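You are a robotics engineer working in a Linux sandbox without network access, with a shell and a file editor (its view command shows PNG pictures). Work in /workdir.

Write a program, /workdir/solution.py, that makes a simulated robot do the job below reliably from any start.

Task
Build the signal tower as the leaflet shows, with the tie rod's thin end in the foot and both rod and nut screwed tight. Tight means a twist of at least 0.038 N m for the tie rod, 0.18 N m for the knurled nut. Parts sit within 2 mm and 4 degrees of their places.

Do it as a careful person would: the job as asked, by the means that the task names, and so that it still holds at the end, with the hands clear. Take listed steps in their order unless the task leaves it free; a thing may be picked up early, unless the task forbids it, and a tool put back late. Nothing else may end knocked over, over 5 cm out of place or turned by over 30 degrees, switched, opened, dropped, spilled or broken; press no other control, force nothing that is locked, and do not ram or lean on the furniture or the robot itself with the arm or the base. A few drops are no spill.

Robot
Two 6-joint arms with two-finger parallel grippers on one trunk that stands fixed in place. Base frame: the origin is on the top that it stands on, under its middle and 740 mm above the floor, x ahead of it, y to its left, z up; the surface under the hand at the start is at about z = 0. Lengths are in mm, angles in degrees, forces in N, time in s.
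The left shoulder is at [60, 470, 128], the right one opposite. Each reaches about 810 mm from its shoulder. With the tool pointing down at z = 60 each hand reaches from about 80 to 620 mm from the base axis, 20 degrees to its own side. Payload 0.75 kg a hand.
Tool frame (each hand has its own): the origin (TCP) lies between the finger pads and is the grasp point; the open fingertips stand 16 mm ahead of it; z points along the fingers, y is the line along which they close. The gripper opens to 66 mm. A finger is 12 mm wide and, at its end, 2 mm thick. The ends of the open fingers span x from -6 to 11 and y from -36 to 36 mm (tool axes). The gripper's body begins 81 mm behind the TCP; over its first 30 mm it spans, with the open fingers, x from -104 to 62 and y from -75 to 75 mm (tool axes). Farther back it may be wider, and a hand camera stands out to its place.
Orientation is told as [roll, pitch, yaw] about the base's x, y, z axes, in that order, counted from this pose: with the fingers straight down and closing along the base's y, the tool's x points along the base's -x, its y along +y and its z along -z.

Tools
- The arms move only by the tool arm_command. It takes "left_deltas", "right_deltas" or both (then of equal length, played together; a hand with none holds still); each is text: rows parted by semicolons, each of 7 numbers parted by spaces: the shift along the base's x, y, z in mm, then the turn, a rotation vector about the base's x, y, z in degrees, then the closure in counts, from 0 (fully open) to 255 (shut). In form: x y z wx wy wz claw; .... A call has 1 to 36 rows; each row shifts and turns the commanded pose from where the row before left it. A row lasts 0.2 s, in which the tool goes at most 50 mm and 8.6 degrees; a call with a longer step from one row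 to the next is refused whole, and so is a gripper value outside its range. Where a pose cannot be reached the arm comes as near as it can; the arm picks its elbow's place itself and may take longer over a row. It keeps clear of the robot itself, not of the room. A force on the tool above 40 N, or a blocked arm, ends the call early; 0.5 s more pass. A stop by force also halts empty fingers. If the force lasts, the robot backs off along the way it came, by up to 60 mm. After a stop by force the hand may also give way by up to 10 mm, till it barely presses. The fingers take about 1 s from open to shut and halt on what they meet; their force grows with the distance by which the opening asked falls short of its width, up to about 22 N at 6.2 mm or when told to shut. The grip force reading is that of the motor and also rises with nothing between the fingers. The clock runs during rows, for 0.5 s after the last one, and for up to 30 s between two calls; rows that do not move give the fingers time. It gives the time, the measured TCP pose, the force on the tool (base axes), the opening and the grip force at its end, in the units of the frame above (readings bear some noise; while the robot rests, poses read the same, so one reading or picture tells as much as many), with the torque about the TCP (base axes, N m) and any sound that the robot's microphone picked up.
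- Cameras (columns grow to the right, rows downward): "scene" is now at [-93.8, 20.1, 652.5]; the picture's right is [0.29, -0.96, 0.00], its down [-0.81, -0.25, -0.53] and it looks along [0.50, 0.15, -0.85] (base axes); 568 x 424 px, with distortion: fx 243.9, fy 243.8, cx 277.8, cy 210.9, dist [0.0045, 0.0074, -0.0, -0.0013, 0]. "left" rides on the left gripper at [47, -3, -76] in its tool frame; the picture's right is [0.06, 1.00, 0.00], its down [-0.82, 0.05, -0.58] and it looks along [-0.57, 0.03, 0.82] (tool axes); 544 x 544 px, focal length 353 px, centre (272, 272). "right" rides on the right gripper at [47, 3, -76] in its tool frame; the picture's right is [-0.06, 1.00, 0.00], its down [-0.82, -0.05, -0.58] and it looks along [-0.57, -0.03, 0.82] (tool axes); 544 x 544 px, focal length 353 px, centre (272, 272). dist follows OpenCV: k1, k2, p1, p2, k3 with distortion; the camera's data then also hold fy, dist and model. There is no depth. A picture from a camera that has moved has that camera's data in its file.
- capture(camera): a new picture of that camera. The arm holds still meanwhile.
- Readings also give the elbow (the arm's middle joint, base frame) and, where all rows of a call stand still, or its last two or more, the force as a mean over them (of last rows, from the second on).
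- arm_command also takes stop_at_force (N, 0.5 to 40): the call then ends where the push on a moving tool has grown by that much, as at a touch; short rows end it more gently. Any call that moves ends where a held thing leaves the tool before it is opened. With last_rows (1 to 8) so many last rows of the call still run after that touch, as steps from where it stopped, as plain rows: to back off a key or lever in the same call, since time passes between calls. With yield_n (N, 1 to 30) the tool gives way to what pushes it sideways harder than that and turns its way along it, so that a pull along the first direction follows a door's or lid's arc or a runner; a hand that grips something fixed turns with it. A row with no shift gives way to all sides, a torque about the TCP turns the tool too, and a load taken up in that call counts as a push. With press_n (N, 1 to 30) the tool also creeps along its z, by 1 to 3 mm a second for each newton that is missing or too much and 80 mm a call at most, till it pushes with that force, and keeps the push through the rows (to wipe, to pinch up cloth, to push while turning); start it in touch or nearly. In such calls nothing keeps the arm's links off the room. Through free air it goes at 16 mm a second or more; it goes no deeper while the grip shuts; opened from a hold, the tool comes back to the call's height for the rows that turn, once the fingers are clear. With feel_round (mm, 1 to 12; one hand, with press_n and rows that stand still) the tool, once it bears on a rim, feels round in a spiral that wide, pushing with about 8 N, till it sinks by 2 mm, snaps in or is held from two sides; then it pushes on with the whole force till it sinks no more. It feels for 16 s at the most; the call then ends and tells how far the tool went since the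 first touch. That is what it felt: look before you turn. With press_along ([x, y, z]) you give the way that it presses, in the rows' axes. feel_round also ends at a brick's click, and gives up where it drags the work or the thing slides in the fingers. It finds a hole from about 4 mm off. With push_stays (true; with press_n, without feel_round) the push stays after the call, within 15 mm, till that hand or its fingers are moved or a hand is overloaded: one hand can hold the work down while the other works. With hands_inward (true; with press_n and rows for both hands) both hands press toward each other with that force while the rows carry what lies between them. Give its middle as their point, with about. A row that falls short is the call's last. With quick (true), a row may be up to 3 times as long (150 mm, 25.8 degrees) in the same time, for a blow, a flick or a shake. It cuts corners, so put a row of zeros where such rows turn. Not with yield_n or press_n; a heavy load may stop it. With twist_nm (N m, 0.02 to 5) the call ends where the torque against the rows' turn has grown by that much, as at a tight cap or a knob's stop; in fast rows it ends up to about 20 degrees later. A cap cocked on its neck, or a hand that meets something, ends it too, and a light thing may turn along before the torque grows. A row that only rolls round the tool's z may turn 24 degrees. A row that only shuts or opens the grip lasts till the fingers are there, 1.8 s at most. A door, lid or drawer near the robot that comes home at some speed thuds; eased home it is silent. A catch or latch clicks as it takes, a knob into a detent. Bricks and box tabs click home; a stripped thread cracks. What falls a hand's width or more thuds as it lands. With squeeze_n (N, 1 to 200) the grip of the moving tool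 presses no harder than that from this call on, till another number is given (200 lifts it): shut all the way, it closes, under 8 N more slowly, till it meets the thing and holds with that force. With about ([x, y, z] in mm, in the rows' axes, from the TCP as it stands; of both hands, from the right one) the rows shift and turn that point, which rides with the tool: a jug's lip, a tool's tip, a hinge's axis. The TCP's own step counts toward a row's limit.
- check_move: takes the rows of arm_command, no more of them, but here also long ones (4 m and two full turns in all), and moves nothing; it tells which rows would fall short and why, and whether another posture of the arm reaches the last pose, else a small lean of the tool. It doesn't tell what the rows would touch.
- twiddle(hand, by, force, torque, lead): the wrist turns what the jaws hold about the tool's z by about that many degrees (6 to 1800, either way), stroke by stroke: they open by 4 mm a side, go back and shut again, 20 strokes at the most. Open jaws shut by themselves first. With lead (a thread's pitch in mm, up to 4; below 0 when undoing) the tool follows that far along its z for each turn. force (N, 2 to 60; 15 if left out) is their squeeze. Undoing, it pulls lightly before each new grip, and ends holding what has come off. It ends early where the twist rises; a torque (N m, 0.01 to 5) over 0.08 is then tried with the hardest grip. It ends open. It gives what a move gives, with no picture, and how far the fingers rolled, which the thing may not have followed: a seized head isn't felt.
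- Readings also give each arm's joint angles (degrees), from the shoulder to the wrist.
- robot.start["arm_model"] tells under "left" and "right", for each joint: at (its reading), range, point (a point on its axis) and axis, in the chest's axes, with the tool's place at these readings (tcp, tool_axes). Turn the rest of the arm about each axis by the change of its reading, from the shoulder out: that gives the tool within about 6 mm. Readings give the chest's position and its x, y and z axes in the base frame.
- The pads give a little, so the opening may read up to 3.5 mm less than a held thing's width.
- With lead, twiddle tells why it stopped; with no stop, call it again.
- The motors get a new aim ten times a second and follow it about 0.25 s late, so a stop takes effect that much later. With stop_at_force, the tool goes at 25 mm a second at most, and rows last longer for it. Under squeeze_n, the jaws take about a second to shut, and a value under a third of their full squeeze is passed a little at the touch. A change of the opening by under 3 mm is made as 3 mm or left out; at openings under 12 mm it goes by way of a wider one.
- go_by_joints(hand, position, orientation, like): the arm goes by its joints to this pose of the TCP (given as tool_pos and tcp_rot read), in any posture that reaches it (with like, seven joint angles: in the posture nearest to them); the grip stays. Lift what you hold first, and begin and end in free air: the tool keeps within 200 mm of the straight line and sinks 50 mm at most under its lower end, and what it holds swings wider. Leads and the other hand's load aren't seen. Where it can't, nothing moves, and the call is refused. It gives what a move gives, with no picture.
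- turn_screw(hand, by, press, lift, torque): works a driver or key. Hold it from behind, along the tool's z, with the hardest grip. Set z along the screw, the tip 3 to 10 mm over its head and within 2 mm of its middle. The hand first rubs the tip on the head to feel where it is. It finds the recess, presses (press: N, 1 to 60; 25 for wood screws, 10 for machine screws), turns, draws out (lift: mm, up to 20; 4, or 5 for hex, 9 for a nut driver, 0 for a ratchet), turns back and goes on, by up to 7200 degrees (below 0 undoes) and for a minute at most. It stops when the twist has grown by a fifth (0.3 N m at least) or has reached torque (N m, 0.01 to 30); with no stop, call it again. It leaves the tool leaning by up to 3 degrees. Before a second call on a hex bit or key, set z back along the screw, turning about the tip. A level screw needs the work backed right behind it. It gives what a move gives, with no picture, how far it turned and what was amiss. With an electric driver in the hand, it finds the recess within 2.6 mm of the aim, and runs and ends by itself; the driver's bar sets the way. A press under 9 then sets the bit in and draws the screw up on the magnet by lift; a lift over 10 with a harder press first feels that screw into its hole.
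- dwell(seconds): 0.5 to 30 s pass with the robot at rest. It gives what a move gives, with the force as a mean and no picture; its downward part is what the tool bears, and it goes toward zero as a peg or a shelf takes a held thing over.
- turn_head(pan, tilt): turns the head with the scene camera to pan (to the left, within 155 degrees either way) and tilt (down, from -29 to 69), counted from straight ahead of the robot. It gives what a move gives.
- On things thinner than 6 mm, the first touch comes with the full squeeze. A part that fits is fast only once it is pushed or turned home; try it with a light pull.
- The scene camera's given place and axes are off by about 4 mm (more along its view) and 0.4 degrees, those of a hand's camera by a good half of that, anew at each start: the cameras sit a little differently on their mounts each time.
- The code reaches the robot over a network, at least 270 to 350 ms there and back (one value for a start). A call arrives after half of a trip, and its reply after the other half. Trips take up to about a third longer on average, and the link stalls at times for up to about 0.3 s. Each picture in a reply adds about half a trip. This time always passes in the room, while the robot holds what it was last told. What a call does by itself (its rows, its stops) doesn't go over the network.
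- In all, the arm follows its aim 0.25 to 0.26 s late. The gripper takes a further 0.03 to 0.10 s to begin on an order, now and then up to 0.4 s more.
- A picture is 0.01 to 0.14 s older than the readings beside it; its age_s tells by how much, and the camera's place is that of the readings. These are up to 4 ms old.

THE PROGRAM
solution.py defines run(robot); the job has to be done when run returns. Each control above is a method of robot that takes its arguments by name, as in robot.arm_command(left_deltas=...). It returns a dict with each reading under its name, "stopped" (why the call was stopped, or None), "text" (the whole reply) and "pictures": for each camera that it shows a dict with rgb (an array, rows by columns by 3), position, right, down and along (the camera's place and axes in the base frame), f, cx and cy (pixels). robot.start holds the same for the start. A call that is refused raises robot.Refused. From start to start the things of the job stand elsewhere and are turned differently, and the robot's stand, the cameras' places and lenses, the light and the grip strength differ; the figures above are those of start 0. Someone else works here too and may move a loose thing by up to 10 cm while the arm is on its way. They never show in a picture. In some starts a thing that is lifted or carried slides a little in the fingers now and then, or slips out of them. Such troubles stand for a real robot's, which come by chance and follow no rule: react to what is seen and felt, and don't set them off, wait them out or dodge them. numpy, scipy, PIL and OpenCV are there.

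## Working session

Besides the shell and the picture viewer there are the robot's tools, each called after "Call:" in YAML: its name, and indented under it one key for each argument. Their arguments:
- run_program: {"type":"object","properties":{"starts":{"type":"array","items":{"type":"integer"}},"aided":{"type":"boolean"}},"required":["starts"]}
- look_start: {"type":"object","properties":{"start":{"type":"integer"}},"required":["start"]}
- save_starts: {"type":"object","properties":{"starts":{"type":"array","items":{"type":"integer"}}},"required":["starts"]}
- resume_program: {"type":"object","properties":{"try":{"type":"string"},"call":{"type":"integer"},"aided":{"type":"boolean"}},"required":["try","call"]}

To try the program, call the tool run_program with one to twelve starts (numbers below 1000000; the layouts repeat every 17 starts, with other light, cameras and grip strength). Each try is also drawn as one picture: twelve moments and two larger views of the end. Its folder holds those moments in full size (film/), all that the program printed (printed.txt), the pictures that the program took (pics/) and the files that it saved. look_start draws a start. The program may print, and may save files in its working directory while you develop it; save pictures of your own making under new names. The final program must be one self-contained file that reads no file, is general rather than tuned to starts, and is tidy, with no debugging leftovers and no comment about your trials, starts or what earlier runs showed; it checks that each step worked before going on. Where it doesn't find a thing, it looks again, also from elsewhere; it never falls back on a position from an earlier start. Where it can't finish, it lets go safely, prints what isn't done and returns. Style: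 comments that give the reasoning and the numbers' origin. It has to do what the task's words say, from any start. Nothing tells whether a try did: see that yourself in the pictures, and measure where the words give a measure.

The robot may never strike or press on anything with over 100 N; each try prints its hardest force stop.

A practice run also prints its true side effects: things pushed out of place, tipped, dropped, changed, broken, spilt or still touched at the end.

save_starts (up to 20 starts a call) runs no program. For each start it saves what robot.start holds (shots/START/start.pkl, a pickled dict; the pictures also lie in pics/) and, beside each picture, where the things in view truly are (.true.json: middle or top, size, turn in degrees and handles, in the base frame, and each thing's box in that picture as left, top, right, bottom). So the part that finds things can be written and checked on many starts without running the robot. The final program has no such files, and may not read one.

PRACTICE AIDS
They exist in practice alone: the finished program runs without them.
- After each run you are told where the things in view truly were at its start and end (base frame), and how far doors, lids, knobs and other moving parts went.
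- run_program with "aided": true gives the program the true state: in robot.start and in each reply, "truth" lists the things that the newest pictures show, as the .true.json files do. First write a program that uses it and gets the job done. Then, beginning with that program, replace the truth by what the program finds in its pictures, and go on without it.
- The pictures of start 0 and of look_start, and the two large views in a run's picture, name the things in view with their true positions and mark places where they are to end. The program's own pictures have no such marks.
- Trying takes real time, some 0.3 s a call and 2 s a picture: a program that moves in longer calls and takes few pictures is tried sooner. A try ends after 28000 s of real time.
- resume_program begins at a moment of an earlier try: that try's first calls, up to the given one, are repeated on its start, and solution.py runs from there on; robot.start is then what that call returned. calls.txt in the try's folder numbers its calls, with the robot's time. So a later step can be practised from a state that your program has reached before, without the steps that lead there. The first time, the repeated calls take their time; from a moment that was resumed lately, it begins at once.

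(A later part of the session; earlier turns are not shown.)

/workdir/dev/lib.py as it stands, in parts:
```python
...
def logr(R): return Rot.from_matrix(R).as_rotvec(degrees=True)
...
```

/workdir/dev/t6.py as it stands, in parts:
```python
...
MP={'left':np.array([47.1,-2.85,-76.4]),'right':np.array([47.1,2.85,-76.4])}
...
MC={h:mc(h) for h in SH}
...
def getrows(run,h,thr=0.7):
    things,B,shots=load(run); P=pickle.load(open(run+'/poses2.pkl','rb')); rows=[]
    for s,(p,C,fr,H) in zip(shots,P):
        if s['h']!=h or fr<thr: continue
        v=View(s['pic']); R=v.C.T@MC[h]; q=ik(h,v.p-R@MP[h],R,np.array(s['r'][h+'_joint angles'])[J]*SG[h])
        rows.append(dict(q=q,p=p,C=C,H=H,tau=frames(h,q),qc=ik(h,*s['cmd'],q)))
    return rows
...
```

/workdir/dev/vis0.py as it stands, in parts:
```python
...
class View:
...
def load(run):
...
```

```bash
cd /workdir; cat > dev/t7.py <<'EOF'
from t6 import *
def chain(h,q,E):
    # E: 7x6 small transforms before each joint and after the last
    p=SH[h].copy(); R=np.eye(3)
    L=[np.zeros(3),np.zeros(3),np.array([59.55,0,300]),np.array([0,0,300.]),np.zeros(3),np.zeros(3),np.array([0,0,199.7])]
    F=[Rz,Ry,Ry,Rz,Ry,Rz,lambda a:np.eye(3)]; q=np.r_[q,0]
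    for i in range(7):
        p=p+R@(L[i]+E[i,:3]); R=R@rv(E[i,3:])@F[i](q[i])
    return p,R
for run,h in (('runs/006_start1','left'),('runs/006_start13','left'),('runs/006_start13','right'),('runs/006_start1','right')):
    things,B,shots=load(run); P=pickle.load(open(run+'/poses2.pkl','rb'))
    print(run,h)
    for s,(p,C,fr,H) in zip(shots,P):
        if s['h']!=h or fr<0.8: continue
        v=View(s['pic']); R=v.C.T@MC[h]; tp=v.p-R@MP[h]; q=np.array(s['r'][h+'_joint angles'])[J]*SG[h]
        Rt=C.T@MC[h]; tt=p-Rt@MP[h]; W=R@Rz(-q[5])
        if run.endswith('t1') and h=='left' or run.endswith('13') and h=='right': print(q.round(0),'camTCP-read',tp-s['r'][h+'_tool_pos'],R.T@(tp-s['r'][h+'_tool_pos']),'dp',tt-tp,'rotW',W.T@logr(Rt@R.T))
EOF
python3 dev/t7.py
```

```text
runs/006_start1 left
[-78.  23.  62.  27. 101.  82.] camTCP-read [0.98 0.45 0.2 ] [ 1.05 -0.01  0.31] dp [ 3.01  6.16 -3.96] rotW [ 2.45  1.63 -2.53]
[-64.  35.  38.  12. 105. 114.] camTCP-read [ 0.89  0.03 -0.39] [0.8  0.07 0.55] dp [ 2.07  4.58 -2.06] rotW [ 2.51  1.52 -2.41]
[ -76.   15.   80.  -10.   57. -160.] camTCP-read [ 0.65  0.29 -0.32] [-0.43 -0.64  0.13] dp [ 1.27  5.69 -1.69] rotW [ 1.76  1.65 -4.24]
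[-42.   3.  92.   8.  73. 150.] camTCP-read [ 0.91  0.97 -0.26] [ 0.57 -1.16  0.42] dp [-0.96  2.01 -2.73] rotW [ 2.55  1.67 -3.77]
[-48.  -3. 107. -41.  95. -66.] camTCP-read [0.18 0.16 0.11] [-0.08  0.09 -0.24] dp [0.67 3.71 6.58] rotW [ 2.45  1.12 -2.59]
[-78.  15.  81.  12.  58. 156.] camTCP-read [0.86 0.38 0.17] [ 0.2  -0.93 -0.08] dp [ 3.05  5.97 -4.47] rotW [ 1.9   1.79 -4.2 ]
[-76.  25.  69.  11.  70. 148.] camTCP-read [-0.39 -0.12  0.27] [-0.08  0.36 -0.32] dp [ 2.42  5.89 -3.57] rotW [ 2.26  1.75 -3.81]
[ -76.   43.   34.   -9.   93. -164.] camTCP-read [0.46 0.63 0.05] [-0.63 -0.41 -0.23] dp [ 1.5   6.35 -0.09] rotW [ 2.33  1.7  -2.88]
[ -76.   28.   60.   -9.   74. -164.] camTCP-read [ 0.91  0.58 -0.17] [-0.61 -0.9  -0.11] dp [ 1.    5.92 -0.5 ] rotW [ 2.14  1.7  -3.62]
[-62.  10.  98. -50.  63. -91.] camTCP-read [0.01 0.32 0.33] [ 0.07  0.2  -0.4 ] dp [1.89 3.86 5.08] rotW [ 1.93  1.16 -3.87]
[-74.  26.  77.  14.  71. 117.] camTCP-read [ 1.    0.86 -0.39] [ 0.63 -1.07  0.59] dp [ 2.64  5.89 -2.54] rotW [ 2.33  1.64 -3.75]
[ -76.   17.   79.  -12.   59. -154.] camTCP-read [ 0.23  1.01 -0.13] [-0.98 -0.09 -0.35] dp [ 1.33  5.54 -1.12] rotW [ 1.75  1.66 -4.15]
[-76.  40.  51.   7.  85. 154.] camTCP-read [ 0.76 -0.08 -0.14] [ 0.52 -0.52  0.24] dp [ 1.9   6.02 -1.93] rotW [ 2.5   1.75 -3.24]
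[ -31.  -34.  128.  -36.   68. -113.] camTCP-read [ 0.6   0.47 -0.4 ] [-0.61 -0.61  0.01] dp [-2.04 -0.59  2.55] rotW [ 2.12  1.31 -3.85]
[-77.  24.  66.   6.  69. 165.] camTCP-read [0.62 0.32 0.13] [ 0.05 -0.7  -0.12] dp [ 2.03  5.81 -3.39] rotW [ 2.14  1.78 -3.82]
[-76.  25.  60.  15.  80. 137.] camTCP-read [0.84 0.54 0.05] [ 0.39 -0.92  0.12] dp [ 2.34  5.54 -4.06] rotW [ 2.35  1.76 -3.39]
[-69.  24.  56.  18. 101.  96.] camTCP-read [0.38 0.9  0.43] [ 0.73 -0.75 -0.18] dp [ 2.28  5.14 -3.09] rotW [ 2.52  1.56 -2.58]
[-59.  -2. 103. -14.  81. -89.] camTCP-read [1.04 0.65 0.01] [-1.19 -0.01 -0.3 ] dp [-2.06  5.31  1.32] rotW [ 2.23  1.58 -3.41]
[-36. -36. 127. -42.  87. -92.] camTCP-read [-0.11  0.34 -0.2 ] [-0.31  0.27 -0.  ] dp [-2.22  1.12  4.83] rotW [ 2.35  1.21 -3.  ]
runs/006_start13 left
runs/006_start13 right
[  57.   10.  109.  -46.   27. -117.] camTCP-read [ 0.08 -0.34  0.25] [ 0.11  0.34 -0.25] dp [-2.28  7.09 -0.85] rotW [ 1.43 -0.4  -5.28]
[  60.   23.   66.  -10.   63. -119.] camTCP-read [-0.29 -0.67  0.49] [-0.06  0.44 -0.76] dp [-1.57  3.76 -2.86] rotW [ 1.98 -0.07 -4.33]
[  73.  -17.  114.  -38.   62. -114.] camTCP-read [-0.19 -0.88  0.33] [-0.14  0.78 -0.55] dp [0.25 5.39 2.86] rotW [ 2.14 -0.27 -4.24]
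[ 60.  30.  55.  11.  91. 115.] camTCP-read [ 0.16 -0.9   0.4 ] [-0.73 -0.39 -0.55] dp [ 0.62  4.46 -5.44] rotW [ 2.32  0.36 -3.29]
[32. 11. 91. 53. 70. 91.] camTCP-read [-0.76 -0.39  0.6 ] [ 0.35 -0.85 -0.51] dp [-2.2   3.74 -8.04] rotW [ 2.11  0.65 -4.02]
[ 64.  27.  62.   3.  92. 106.] camTCP-read [ 0.13 -1.32  0.29] [-0.97 -0.9  -0.31] dp [ 1.03  4.94 -4.14] rotW [ 2.38  0.3  -3.22]
[ 16.   8. 102.  54.  77.  76.] camTCP-read [-0.72 -0.34  1.04] [ 0.71 -0.81 -0.75] dp [-2.48  3.24 -7.61] rotW [ 2.37  0.58 -3.75]
[  80.   49.   31.  -44.   94. -103.] camTCP-read [ 0.03 -0.76  0.34] [ 0.27  0.77 -0.19] dp [-4.34  3.02  0.17] rotW [ 2.49 -0.3  -3.01]
[  79.   52.   25.  -41.   96. -105.] camTCP-read [-0.01 -0.91  0.73] [ 0.51  0.93 -0.5 ] dp [-4.38  2.73 -0.17] rotW [ 2.47 -0.32 -2.92]
[  82.   57.   24.  -38.   82. -150.] camTCP-read [-0.29 -0.98  0.39] [-0.64  0.61 -0.64] dp [-3.12  3.11 -0.37] rotW [ 2.27 -0.28 -3.53]
[  71.   47.   29.   -8.   77. -163.] camTCP-read [-0.11 -0.49  0.53] [-0.16  0.2  -0.69] dp [-1.53  3.   -4.02] rotW [ 2.07  0.01 -3.83]
[ 60.  21.  84.  46.  42. 116.] camTCP-read [-0.74 -0.22  0.78] [ 0.53 -0.77 -0.57] dp [-4.18  4.7  -7.52] rotW [ 1.26  0.63 -4.83]
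[ 42.  18.  97.  27.  43. 128.] camTCP-read [-0.96 -0.92  0.82] [-0.54 -0.74 -1.26] dp [-1.24  4.15 -5.04] rotW [ 1.5   0.15 -5.07]
[  62.   37.   52.   -2.   89. -159.] camTCP-read [-0.23 -0.63  0.53] [-0.55  0.34 -0.55] dp [ 0.1   2.4  -3.66] rotW [ 2.5   0.06 -3.39]
[ 66.  36.  50.  18.  66. 148.] camTCP-read [-0.05 -0.28  0.73] [ 0.17 -0.09 -0.76] dp [-1.25  4.04 -7.05] rotW [ 1.74  0.37 -4.16]
[ 52.  -3. 109.  36.  62. 104.] camTCP-read [-1.11 -0.6   0.63] [ 0.27 -1.26 -0.56] dp [-0.06  3.1  -6.04] rotW [ 1.97  0.42 -4.41]
runs/006_start1 right
```

```bash
cd /workdir; cat > dev/t7.py <<'EOF'
from t6 import *
def chain(h,q,E):
    p=SH[h].copy(); R=np.eye(3)
    L=[np.zeros(3),np.zeros(3),np.array([59.55,0,300]),np.array([0,0,300.]),np.zeros(3),np.zeros(3),np.array([0,0,199.7])+MP[h]]
    F=[Rz,Ry,Ry,Rz,Ry,Rz,lambda a:np.eye(3)]; q=np.r_[q,0]
    for i in range(7):
        p=p+R@(L[i]+E[i,:3]); R=R@rv(E[i,3:])@F[i](q[i])
    return p,MC[h]@R.T
names=[f'{i}{c}' for i in range(7) for c in ('x','y','z','rx','ry','rz')]
sets=[]
for run,h in (('runs/006_start1','left'),('runs/006_start13','left'),('runs/006_start13','right'),('runs/006_start1','right')):
    rows=getrows(run,h,0.75)
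    sets.append((h,rows))
def lin(h,rows,x0):
    def res(x):
        o=[]
        for r in rows:
            cp,C=chain(h,r['q'],x.reshape(7,6)); o.append(np.r_[cp-r['p'],logr(C.T@r['C'])])
        return np.array(o)
    r0=res(x0); Jm=np.stack([(res(x0+d*1e-3)-r0)/1e-3 for d in np.eye(42)],-1)
    ex=[]
    for j,k in enumerate(['0rz','1ry','2ry','3rz','4ry','5rz']):
        c=Jm[...,names.index(k)]
        ex.append(c*np.array([r['tau'][j] for r in rows])[:,None]); ex.append(c*np.array([r['q'][j]/57.3 for r in rows])[:,None]); ex.append(c*np.array([np.clip(r['q']-r['qc']-[0,.9,.5,0,0,0],-.4,.4)[j] for r in rows])[:,None])
    Jm=np.concatenate([Jm,np.stack(ex,-1)],-1)
    W=np.array([np.linalg.cholesky(np.linalg.inv(np.linalg.inv(r['H'])*.5+np.diag([.3,.3,.3,.03,.03,.03])**2)).T for r in rows])
    return r0-Jm[...,:42]@x0,Jm,W
base=['0rz','1ry','2ry','3rz','4ry','5rz','6x','6y','6z','6rx','6ry','6rz']
N=names+[f'{a}{j}' for j in range(6) for a in ('tau','scale','back')]
def solve(Ls,sel):
    tot=0;out=[]
    for r0,Jm,W in Ls:
        i=[N.index(s) for s in sel]; A=(W@Jm[...,i]).reshape(-1,len(i)); y=-(W@r0[...,None]).ravel()
        x=np.linalg.solve(A.T@A+np.eye(len(i))*0.02,A.T@y); tot+=((A@x-y)**2).sum(); out.append((x,np.sqrt(((r0+Jm[...,i]@x)**2).mean(0))))
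    return tot,out
Ls=[lin(h,rows,np.zeros(42)) for h,rows in sets]
X=[]
for x,_ in solve(Ls,base)[1]:
    x0=np.zeros(42); x0[[N.index(s) for s in base]]=x; X.append(x0)
Ls=[lin(h,rows,x0) for (h,rows),x0 in zip(sets,X)]
sel=list(base); print(solve(Ls,sel)[0])
for it in range(7):
    c=sorted((solve(Ls,sel+[n])[0],n) for n in N if n not in sel); sel.append(c[0][1]); print([(round(a),b) for a,b in c[:5]])
    if it in(2,3,6):
        for x,e in solve(Ls,sel)[1]: print('   ',x,e)
EOF
python3 dev/t7.py
```

```text
1500.7050300613255
[(932, '0x'), (1076, '0rx'), (1160, '1y'), (1160, '2y'), (1160, '3y')]
[(547, '0y'), (644, '1x'), (718, '0ry'), (733, '0rx'), (733, '3z')]
[(369, '0ry'), (401, '0rx'), (448, '2rz'), (482, '1rx'), (498, '0z')]
    [ 0.78 -0.13  0.23 -2.54  1.48 -0.91  0.39  0.56  1.35 -0.2  -0.19 -1.38  5.78  1.72 -0.18] [0.26 0.39 0.24 0.08 0.08 0.04]
    [ 0.77 -0.23 -0.03 -2.43 -0.19 -1.54  0.51 -0.23 -1.36 -0.04 -0.03 -1.38 -1.83  1.84  0.13] [0.33 0.35 0.57 0.09 0.06 0.04]
    [ 0.69  0.95 -0.84 -2.24  0.16 -1.12 -0.67  0.41  1.02  0.04  0.1  -1.49 -3.09  1.8  -0.26] [0.43 0.48 0.34 0.05 0.13 0.02]
    [-0.02 -0.05  0.07 -0.02 -0.07  0.22 -1.65  0.66  2.97  0.15  0.1  -0.41  0.71  0.76  0.11] [0.17 0.24 0.22 0.04 0.03 0.02]
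[(273, '0rx'), (302, '0z'), (302, '1z'), (319, '3x'), (321, '3ry')]
    [ 0.82  0.19  0.22 -2.46  1.46 -0.9   0.36  0.56  1.22 -0.23 -0.2  -1.37  5.24  1.52 -0.24 -0.29] [0.14 0.32 0.21 0.07 0.04 0.03]
    [ 0.77 -0.01 -0.03 -2.4  -0.19 -1.55  0.5  -0.24 -1.41 -0.03 -0.03 -1.38 -1.85  1.83  0.05 -0.21] [0.29 0.33 0.57 0.08 0.06 0.04]
    [ 0.73  0.65 -0.79 -2.22  0.17 -1.1  -0.72  0.42  0.9   0.03  0.14 -1.48 -2.66  1.8  -0.18 -0.26] [0.4  0.46 0.34 0.05 0.1  0.02]
    [-0.02 -0.07  0.07 -0.01 -0.07  0.22 -1.65  0.66  2.95  0.16  0.1  -0.41  0.73  0.77  0.12 -0.02] [0.17 0.24 0.23 0.04 0.03 0.02]
[(211, '0z'), (211, '1z'), (227, '3x'), (228, '3ry'), (257, '2z')]
[(203, 'scale3'), (204, 'tau3'), (205, 'scale2'), (206, 'back3'), (206, '5x')]
[(198, '5x'), (199, 'scale2'), (199, 'tau4'), (199, 'scale5'), (200, '5rx')]
    [ 0.82  0.16  0.23 -2.47  1.47 -0.9   0.4   0.54  1.06 -0.23 -0.2  -1.36  5.19  1.58 -0.24 -0.28 -0.28  0.01 -0.16] [0.14 0.32 0.19 0.07 0.04 0.03]
    [ 0.76 -0.13  0.01 -2.41 -0.17 -1.56  0.57 -0.25 -1.63 -0.03 -0.04 -1.38 -2.04  2.25  0.08 -0.16 -0.68  0.05 -0.77] [0.27 0.3  0.52 0.08 0.06 0.04]
    [ 0.73  0.44 -0.69 -2.18  0.22 -1.11 -0.19  0.41 -0.58  0.04  0.13 -1.46 -2.05  2.41 -0.2  -0.32 -2.48  0.07 -0.01] [0.3  0.19 0.19 0.05 0.08 0.01]
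    [ 0.01 -0.18  0.13 -0.   -0.05  0.24 -1.3   0.7   2.03  0.14  0.09 -0.39  1.05  1.1   0.11 -0.05 -1.35  0.04  0.04] [0.15 0.18 0.15 0.04 0.02 0.02]
```

```bash
cd /workdir; ls; ls dev runs; wc -l dev/*.py; cat dev/lib.py
```

```text
dev
pics
runs
shots
solution.py
start0
dev:
D.pkl
G.pkl
__pycache__
kin.py
lib.py
mont.py
t1.py
t2.py
t3.py
t4.py
t5.py
t6.py
t7.py
vis0.py

runs:
002_start1
003_start1
004_start1
006_start1
006_start13
   23 dev/kin.py
   76 dev/lib.py
   16 dev/mont.py
   20 dev/t1.py
   11 dev/t2.py
   16 dev/t3.py
   48 dev/t4.py
   27 dev/t5.py
   38 dev/t6.py
   45 dev/t7.py
  133 dev/vis0.py
  453 total
import numpy as np, pickle, time, os
from scipy.spatial.transform import Rotation as Rot
R0=np.diag([-1.,1,-1])
def rpy(r): return Rot.from_euler('xyz',r,degrees=True).as_matrix()@R0
def torpy(R): return Rot.from_matrix(R@R0).as_euler('xyz',degrees=True)
def rv(v): return Rot.from_rotvec(v,degrees=True).as_matrix()
def logr(R): return Rot.from_matrix(R).as_rotvec(degrees=True)
def Rz(a): c,s=np.cos(np.radians(a)),np.sin(np.radians(a)); return np.array([[c,-s,0],[s,c,0],[0,0,1]])
def Ry(a): c,s=np.cos(np.radians(a)),np.sin(np.radians(a)); return np.array([[c,0,s],[0,1,0],[-s,0,c]])
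def Rx(a): c,s=np.cos(np.radians(a)),np.sin(np.radians(a)); return np.array([[1,0,0],[0,c,-s],[0,s,c]])
SH={'left':np.array([60,470,128.]),'right':np.array([60,-470,128.])}
SG={'left':np.array([-1,1,1,-1,1,-1.]),'right':np.ones(6)}
J=[0,1,3,4,5,6]
LO=np.array([-175,-104,2,-175,-105,-175.]); HI=np.array([175,70,178,175,126,175.])
def fk(h,q):
    A=Rz(q[0])@Ry(q[1]); e=SH[h]+A@[59.55,0,300]; B=A@Ry(q[2]); w=e+B@[0,0,300]
    R=B@Rz(q[3])@Ry(q[4])@Rz(q[5]); return w+R@[0,0,199.7],R
def wrap(a): return (np.asarray(a)+180)%360-180
def ik(h,p,R,near=None):
    w=p-R[:,2]*199.7-SH[h]; q1=np.degrees(np.arctan2(w[1],w[0])); r=np.hypot(w[0],w[1]); d=np.hypot(r,w[2])
    L=np.hypot(59.55,300); off=np.degrees(np.arctan2(59.55,300))
    c=(d*d-L*L-9e4)/(2*L*300)
    if abs(c)>1: return None
    el=np.degrees(np.arccos(c)); a=np.degrees(np.arctan2(r,w[2]))-np.degrees(np.arctan2(300*np.sin(np.radians(el)),L+300*c))
    q2=a-off; q3=el+off
    W=(Rz(q1)@Ry(q2+q3)).T@R
    q5=np.degrees(np.arccos(np.clip(W[2,2],-1,1))); q4=np.degrees(np.arctan2(W[1,2],W[0,2])); q6=np.degrees(np.arctan2(W[2,1],-W[2,0]))
    s=[np.array([q1,q2,q3,q4,q5,q6]),np.array([q1,q2,q3,wrap(q4+180),-q5,wrap(q6+180)])]
    if near is None: return s[0]
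    return min(s,key=lambda q:np.abs(wrap(q-near)).sum())
class Bot:
    def __init__(s,robot):
        s.robot=robot; s.log=[]; s.r=robot.start; s.claw={'left':0,'right':0}
        s.cmd={h:s.pose(h) for h in SH}; s.rec('start',{},robot.start)
    def rec(s,name,kw,r):
        s.log.append((name,kw,r,{h:(s.cmd[h][0].copy(),s.cmd[h][1].copy()) for h in SH}))
    def call(s,name,**kw):
        r=getattr(s.robot,name)(**kw)
        if 'left_tool_pos' in r: s.r=r
        s.rec(name,kw,r)
        if r.get('stopped'): print('STOP',name,r['stopped'])
        return r
    def save(s): pickle.dump(s.log,open('log.pkl','wb'))
    def pose(s,h): return np.array(s.r[h+'_tool_pos']),rpy(s.r[h+'_tcp_rot'])
    def q(s,h): return np.array(s.r[h+'_joint angles'])[J]*SG[h]
    def joints(s,h,p,R,like=None):
        kw={}
        if like is not None:
            l=np.zeros(7); l[J]=like*SG[h]; kw['like']=[float(v) for v in l]
        s.cmd[h]=(np.array(p,float),R)
        return s.call('go_by_joints',hand=h,position=[float(v) for v in p],orientation=[float(v) for v in torpy(R)],**kw)
    def path(s,h,poses,claw=None,**kw):
        if claw is not None: s.claw[h]=claw
        for k in range(0,len(poses),36):
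            rows=[]; p0,Ra=s.cmd[h]
            for p,R in poses[k:k+36]:
                d=np.round(p-p0,3); w=np.round(logr(R@Ra.T),3)
                rows.append(' '.join('%.3f'%v for v in [*d,*w])+' %d'%s.claw[h]); p0=p0+d; Ra=rv(w)@Ra
            s.cmd[h]=(p0,Ra)
            r=s.call('arm_command',**{h+'_deltas':';'.join(rows)},**kw)
        return r
    def line(s,h,p,R=None,step=35,hold=0,**kw):
        p0,Ra=s.cmd[h]; p=np.array(p,float); R=Ra if R is None else R
        w=logr(R@Ra.T); n=int(max(np.linalg.norm(p-p0)/step,np.linalg.norm(w)/8))+1
        return s.path(h,[(p0+(p-p0)*t,rv(w*t)@Ra) for t in np.arange(1,n+1)/n]+[(p,R)]*hold,**kw)
    def cap(s,c): return s.call('capture',camera=c)['pictures'][c]
def jac(h,q):
    p0,Ra=fk(h,q); Jm=np.zeros((6,6))
    for i in range(6):
        d=np.zeros(6); d[i]=1e-3; p,R=fk(h,q+d); Jm[:3,i]=(p-p0)/np.radians(1e-3)/1000; Jm[3:,i]=logr(R@Ra.T)/1e-3
    return Jm
CAMP={'left':np.array([47,-3,-76.]),'right':np.array([47,3,-76.])}
HAND=np.array([[3,34,12,6],[3,-34,12,6],[0,45,-45,28],[0,-45,-45,28],[0,60,-92,24],[0,-60,-92,24],[54,0,-84,12],[-82,0,-112,28],[0,0,-120,32],[0,0,-160,32],[0,0,-200,36]],float)
def tool(az,tilt,spin=0):
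    # fingers point toward azimuth az, tilted from straight down; spin 0: camera underneath
    return Rz(az)@Ry(-tilt)@R0@Rz(spin)
```

```bash
cd /workdir; cat dev/vis0.py; cat solution.py
```

```text
import sys; sys.path.insert(0,'/workdir/dev')
from lib import *
import cv2
def unit(v): return v/np.linalg.norm(v,axis=-1,keepdims=True)
class View:
    def __init__(s,pic,fingers=True):
        s.rgb=pic['rgb']; s.p=np.array(pic['position'],float)
        U,_,Vt=np.linalg.svd(np.array([pic['right'],pic['down'],pic['along']],float)); s.C=U@Vt
        s.f=pic['f']; s.c=np.array([pic['cx'],pic['cy']])-0.5
        s.img=cv2.GaussianBlur(np.sqrt(s.rgb.astype('f4')/255),(0,0),0.8)
        s.free=np.ones(s.rgb.shape[:2],bool)
        if fingers:
            m=np.zeros(s.rgb.shape[:2],'u1')
            cv2.fillPoly(m,[np.array([[0,225],[150,180],[170,225],[75,544],[0,544]]),np.array([[544,232],[385,180],[368,230],[465,544],[544,544]])],1)
            s.free=m==0
    def proj(s,X,p=None,C=None):
        c=(X-(s.p if p is None else p))@np.swapaxes(s.C if C is None else C,-1,-2)
        return c[...,:2]/np.maximum(c[...,2:],1)*s.f+s.c
    def inside(s,uv,m=4):
        h,w=s.free.shape; ok=(uv[...,0]>m)&(uv[...,0]<w-1-m)&(uv[...,1]>m)&(uv[...,1]<h-1-m)
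        i=np.clip(np.round(uv).astype(int),0,[w-1,h-1]); return ok&s.free[i[...,1],i[...,0]]
    def oriented(s,blur):
        gx=cv2.Sobel(s.img,cv2.CV_32F,1,0)/8; gy=cv2.Sobel(s.img,cv2.CV_32F,0,1)/8; out=[]
        for a in np.arange(8)*np.pi/8:
            al=np.linalg.norm(gx*np.cos(a)+gy*np.sin(a),axis=2); ac=np.linalg.norm(gy*np.cos(a)-gx*np.sin(a),axis=2)
            e=np.clip((al-2*ac)/0.03,0,1).astype('f4')*s.free
            k=2*int(blur)+1
            out.append(cv2.GaussianBlur(cv2.dilate(e,cv2.getStructuringElement(cv2.MORPH_ELLIPSE,(k,k))),(0,0),blur*0.7))
        return np.array(out)
    def search(s,uv,n,rng,ridge):
        t=np.arange(-rng-2,rng+2.01,0.5); tg=n[:,::-1]*[1,-1]
        P=uv[:,None]+t[None,:,None]*n[:,None]; prof=0
        for o in (-1,0,1):
            Q=(P+o*tg[:,None]).astype('f4'); prof=prof+cv2.remap(s.img,Q[...,0],Q[...,1],cv2.INTER_CUBIC,borderMode=cv2.BORDER_REPLICATE)/3
        g=np.linalg.norm(prof[:,5:-3]-prof[:,3:-5],axis=2)
        L=prof.sum(2); rd=np.maximum(L[:,4:-4]-np.maximum(L[:,:-8],L[:,8:]),0)*0.5
        g=np.where(ridge[:,None],rd,g); t=t[4:-4]
        pk=np.zeros_like(g); pk[:,1:-1]=np.where((g[:,1:-1]>=g[:,:-2])&(g[:,1:-1]>g[:,2:]),g[:,1:-1],0)
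        k=np.clip((np.minimum(pk,0.05)**0.7*np.exp(-t**2/rng**2)).argmax(1),1,len(t)-2); i=np.arange(len(k))
        if ridge.any(): g=np.where(ridge[:,None],L[:,4:-4],g)
        a,b,c=g[i,k-1],g[i,k],g[i,k+1]
        return t[k]+0.5*np.clip((a-c)/(2*(a-2*b+c)-1e-9),-1,1),pk[i,k]
class Body:
    def __init__(s,prof,rings):
        s.prof=np.array(prof,float); s.rings=rings
        m=np.zeros((1100,260),'u1'); cv2.fillPoly(m,[np.round((s.prof+[0,2])*4).astype('i4')],1)
        m=cv2.erode(m,np.ones((5,5),'u1')); s.solid=m>0
    def hidden(s,X,eye):
        d=unit(eye-X); t=np.r_[1:8:0.7,8:130:2.5]
        P=X[:,None]+d[:,None]*t[None,:,None]
        r=np.minimum(np.hypot(P[...,0],P[...,1])*4+.5,259).astype(int); z=np.clip((P[...,2]+2)*4+.5,0,1099).astype(int)
        return s.solid[z,r].any(1)
    def edges(s,eye,f):
        X=[];T=[];I=[]
        for k,(r,z) in enumerate(s.rings):
            n=int(np.clip(2*np.pi*r*f/np.linalg.norm(eye-[0,0,z])/5,16,90)); a=np.arange(n)*2*np.pi/n
            X.append(np.c_[r*np.cos(a),r*np.sin(a),z+0*a]); T.append(np.c_[-np.sin(a),np.cos(a),0*a]); I+=[k]*n
        X=np.vstack(X);T=np.vstack(T);I=np.array(I); v=~s.hidden(X,eye)
        return X[v],T[v],I[v]
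GEO=dict(
 foot=[(58,0),(58,12),(25,54),(21.8,54),(20.5,52.5),(20.5,47),(3,46),(4.2,47),(25,30)],
 tier=[(25,33),(21.8,33),(17,26.5),(7.5,26.5),(4.75,26.5),(25,6)],
 cover=[(21,19),(25,16),(25,6),(4.75,19)],
 nut=[(12.7,16),(4,16)],
 board=[(137,317,9),(140,320,8),(131,311,9)])
def bodies(G):
    f=G['foot'];t=G['tier'];c=G['cover'];n=G['nut']
    return dict(
     foot=Body([(0,0),f[0],f[1],(14,f[1][1]+3),(14,f[8][1]),f[8],f[2],f[3],f[4],f[5],f[7],f[6],(3,35),(0,35)],f),
     tier=Body([(t[4][0],0),(20,0),(20,t[5][1]),t[5],t[0],t[1],(20.5,31.5),(20.5,t[2][1]),t[2],t[4]],t),
     cover=Body([(c[3][0],0),(20,0),(20,c[2][1]),c[2],c[1],c[0],c[3]],c),
     nut=Body([(4,0),(12.7,0),n[0],n[1]],n))
def world_edges(v,things,B,G,BD,p=None):
    p=v.p if p is None else p
    X=[];T=[];I=[];O=[]
    for k,(a,b,z) in enumerate(G['board']):
        for ax,(u,w) in enumerate(((a,b),(b,a))):
            for sg in (-1,1):
                t=np.arange(-w+6,w-5,6.); P=np.zeros((len(t),3)); P[:,ax]=sg*u; P[:,1-ax]=t; P[:,2]=z; P[:,:2]+=B
                D=np.zeros_like(P); D[:,1-ax]=1; o=np.zeros_like(P); o[:,ax]=sg
                X.append(P);T.append(D);O.append(o);I+=[('board',k,None)]*len(t)
    for name,kind,c in things:
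        x,t,i=BD[kind].edges(p-c,v.f); X.append(x+c);T.append(t);O.append(unit(x*[1,1,0]));I+=[(kind,k,name) for k in i]
    X=np.vstack(X);T=np.vstack(T);O=np.vstack(O)
    ok=np.ones(len(X),bool)
    for name,kind,c in things:
        d=unit(p-X); m=c+[0,0,16]-X; al=(m*d).sum(1); near=(np.linalg.norm(m-al[:,None]*d,axis=1)<(62 if kind=='foot' else 33))&(al>0)
        ok&=~(near&np.array([i[2]!=name for i in I]))
    return X[ok],T[ok],O[ok],[i for i,o in zip(I,ok) if o]
def measure(v,X,T,I,rng):
    uv=v.proj(X); t=unit(v.proj(X+T*0.1)-uv+1e-12); n=t[:,::-1]*[1,-1]
    ok=v.inside(uv)&((X-v.p)@v.C[2]>30)
    idx=np.nonzero(ok)[0]
    ridge=np.array([I[i][:2]==('board',2) for i in idx])
    d,g=v.search(uv[idx],n[idx],rng,ridge); k=g>np.where(ridge,0.008,0.012)
    return idx[k],uv[idx][k]+n[idx][k]*d[k,None],n[idx][k],len(idx)
def coarse(v,X,T,amp=7,step=1.0):
    uv=v.proj(X); t=v.proj(X+T*0.1)-uv; ch=np.round((np.arctan2(t[:,1],t[:,0])+np.pi/2)/(np.pi/8)).astype(int)%8
    ok=((X-v.p)@v.C[2]>30)&(np.abs(uv-272).max(1)<330); X=X[ok];ch=ch[ok]
    M=v.oriented(4); g=np.arange(-amp,amp+.01,step); W=np.array(np.meshgrid(g,g,g)).reshape(3,-1).T
    Cs=Rot.from_rotvec(W,degrees=True).as_matrix()@v.C
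    U=v.proj(X[None],C=Cs); ins=v.inside(U); U=np.clip(U.round().astype(int),0,543)
    sc=((M[ch[None],U[...,1],U[...,0]]-0.25)*ins).sum(1); v.C=Cs[sc.argmax()]
def refine(v,things,B,G,BD,rngs):
    for rng in rngs:
        X,T,O,I=world_edges(v,things,B,G,BD); idx,m,n,tot=measure(v,X,T,I,rng); Xi=X[idx]
        for it in range(4):
            r=((v.proj(Xi)-m)*n).sum(1); Jm=[]
            for k in range(6):
                d=np.zeros(6); d[k]=1e-3
                Jm.append((((v.proj(Xi,v.p+d[:3],v.C@rv(d[3:]).T)-m)*n).sum(1)-r)/1e-3)
            Jm=np.array(Jm).T; w=1/(1+(r/max(rng/4,0.5))**2)**2
            H=Jm.T@(Jm*w[:,None]); d=-np.linalg.solve(H+np.eye(6)*0.05,Jm.T@(w*r)); v.p=v.p+d[:3]; v.C=v.C@rv(d[3:]).T
    return dict(X=X,T=T,O=O,I=I,idx=idx,m=m,n=n,r=r,w=w,tot=tot,H=H,J=Jm)
def draw(v,res,sc=2):
    im=cv2.resize(v.rgb[...,::-1].copy(),None,fx=sc,fy=sc,interpolation=cv2.INTER_CUBIC)
    uv=v.proj(res['X']); good=np.zeros(len(uv),bool); good[res['idx'][np.abs(res['r'])<0.7]]=1
    for u,g,i in zip(uv,good,v.inside(uv)):
        if i: cv2.circle(im,tuple(((u+.5)*sc-.5).round().astype(int)),1,(0,255,0) if g else (0,0,255),-1)
    return im
def load(run):
    L=pickle.load(open(run+'/log.pkl','rb')); tr=L[0][2]['truth']; tr=tr['things'] if isinstance(tr,dict) else tr
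    T={t['name']:t for t in tr}; B=np.array(T['tie rod']['centre'][:2])-[106,-178]
    things=[('foot','foot',np.array([B[0]-45,B[1],9.]))]
    for n,t in T.items():
        kind='tier' if 'tier' in n else 'cover' if 'cover' in n else 'nut' if 'nut' in n else None
        if kind and t['tilt']==0: things.append((n,kind,np.array([*t['centre'][:2],t['foot_top_z'][0]])))
    shots=[]
    for e in L:
        if 'left_tool_pos' in e[2]: last=e
        if e[0]=='capture' and e[1]['camera']!='scene':
            h=e[1]['camera']; shots.append(dict(h=h,pic=e[2]['pictures'][h],r=last[2],cmd=last[3][h]))
    return things,B,shots
import sys; sys.path.insert(0,'/workdir/dev')
from lib import *
np.set_printoptions(precision=2,suppress=True,linewidth=160)
def run(robot):
    b=Bot(robot)
    try: body(b)
    finally: b.save()
def ok(h,q,B):
    if np.any(q<LO+6) or np.any(q>HI-6): return False
    p,R=fk(h,q); X=HAND[:,:3]@R.T+p; r=HAND[:,3]
    if np.any(X[:,2]-r<95): return False
    if np.any((B[0]+165+X[:,2]*0.72-X[:,0])*0.81-r<30): return False
    if np.any(X[:,0]-r<75): return False
    return True
def body(b):
    T={t['name']:t for t in b.robot.start['truth']} if isinstance(b.robot.start['truth'],list) else {t['name']:t for t in b.robot.start['truth']['things']}
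    B=np.array(T['tie rod']['centre'][:2])-[106,-178]
    rng=np.random.default_rng(1)
    park={'left':[300,470,260],'right':[300,-470,260]}
    for h in park: b.joints(h,park[h],rpy([0,0,0]))
    b.cap('scene')
    for h in ('left','right'):
        s=1 if h=='left' else -1
        q=b.q(h); n=0
        while n<26:
            tgt=np.array([B[0]-45,B[1],40]) if rng.random()<0.6 else np.array([B[0]+rng.uniform(-100,100),B[1]+s*rng.uniform(150,280),9])
            tilt=rng.uniform(0,55); az=-s*70+rng.uniform(-100,100); spin=rng.choice([0,180,rng.uniform(-180,180)])
            R=tool(az,tilt,spin); al=R@[-0.62,0,0.78]
            if al[2]>-0.5: continue
            p=tgt-al*rng.uniform(170,340)-R@CAMP[h]+R@[25,0,20]
            qn=ik(h,p,R)
            if qn is None or qn[2]<25 or abs(qn[4])<15: continue
            if not all(ok(h,q+(qn-q)*t,B) for t in np.linspace(0.1,1,20)): continue
            qc=ik(h,*b.cmd[h],q)
            m=int(max(np.abs(qn-qc).max()/4,4))
            while True:
                ps=[fk(h,qc+(qn-qc)*t) for t in np.arange(0,m+1)/m]
                if all(np.linalg.norm(a[0]-c[0])<45 and np.linalg.norm(logr(a[1]@c[1].T))<8.4 for a,c in zip(ps,ps[1:])): break
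                m+=2
            b.path(h,ps[1:]); b.cap(h); q=qn; n+=1
            print(h,b.q(h),b.q(h)-qn)
        b.joints(h,park[h],rpy([0,0,0]))
```

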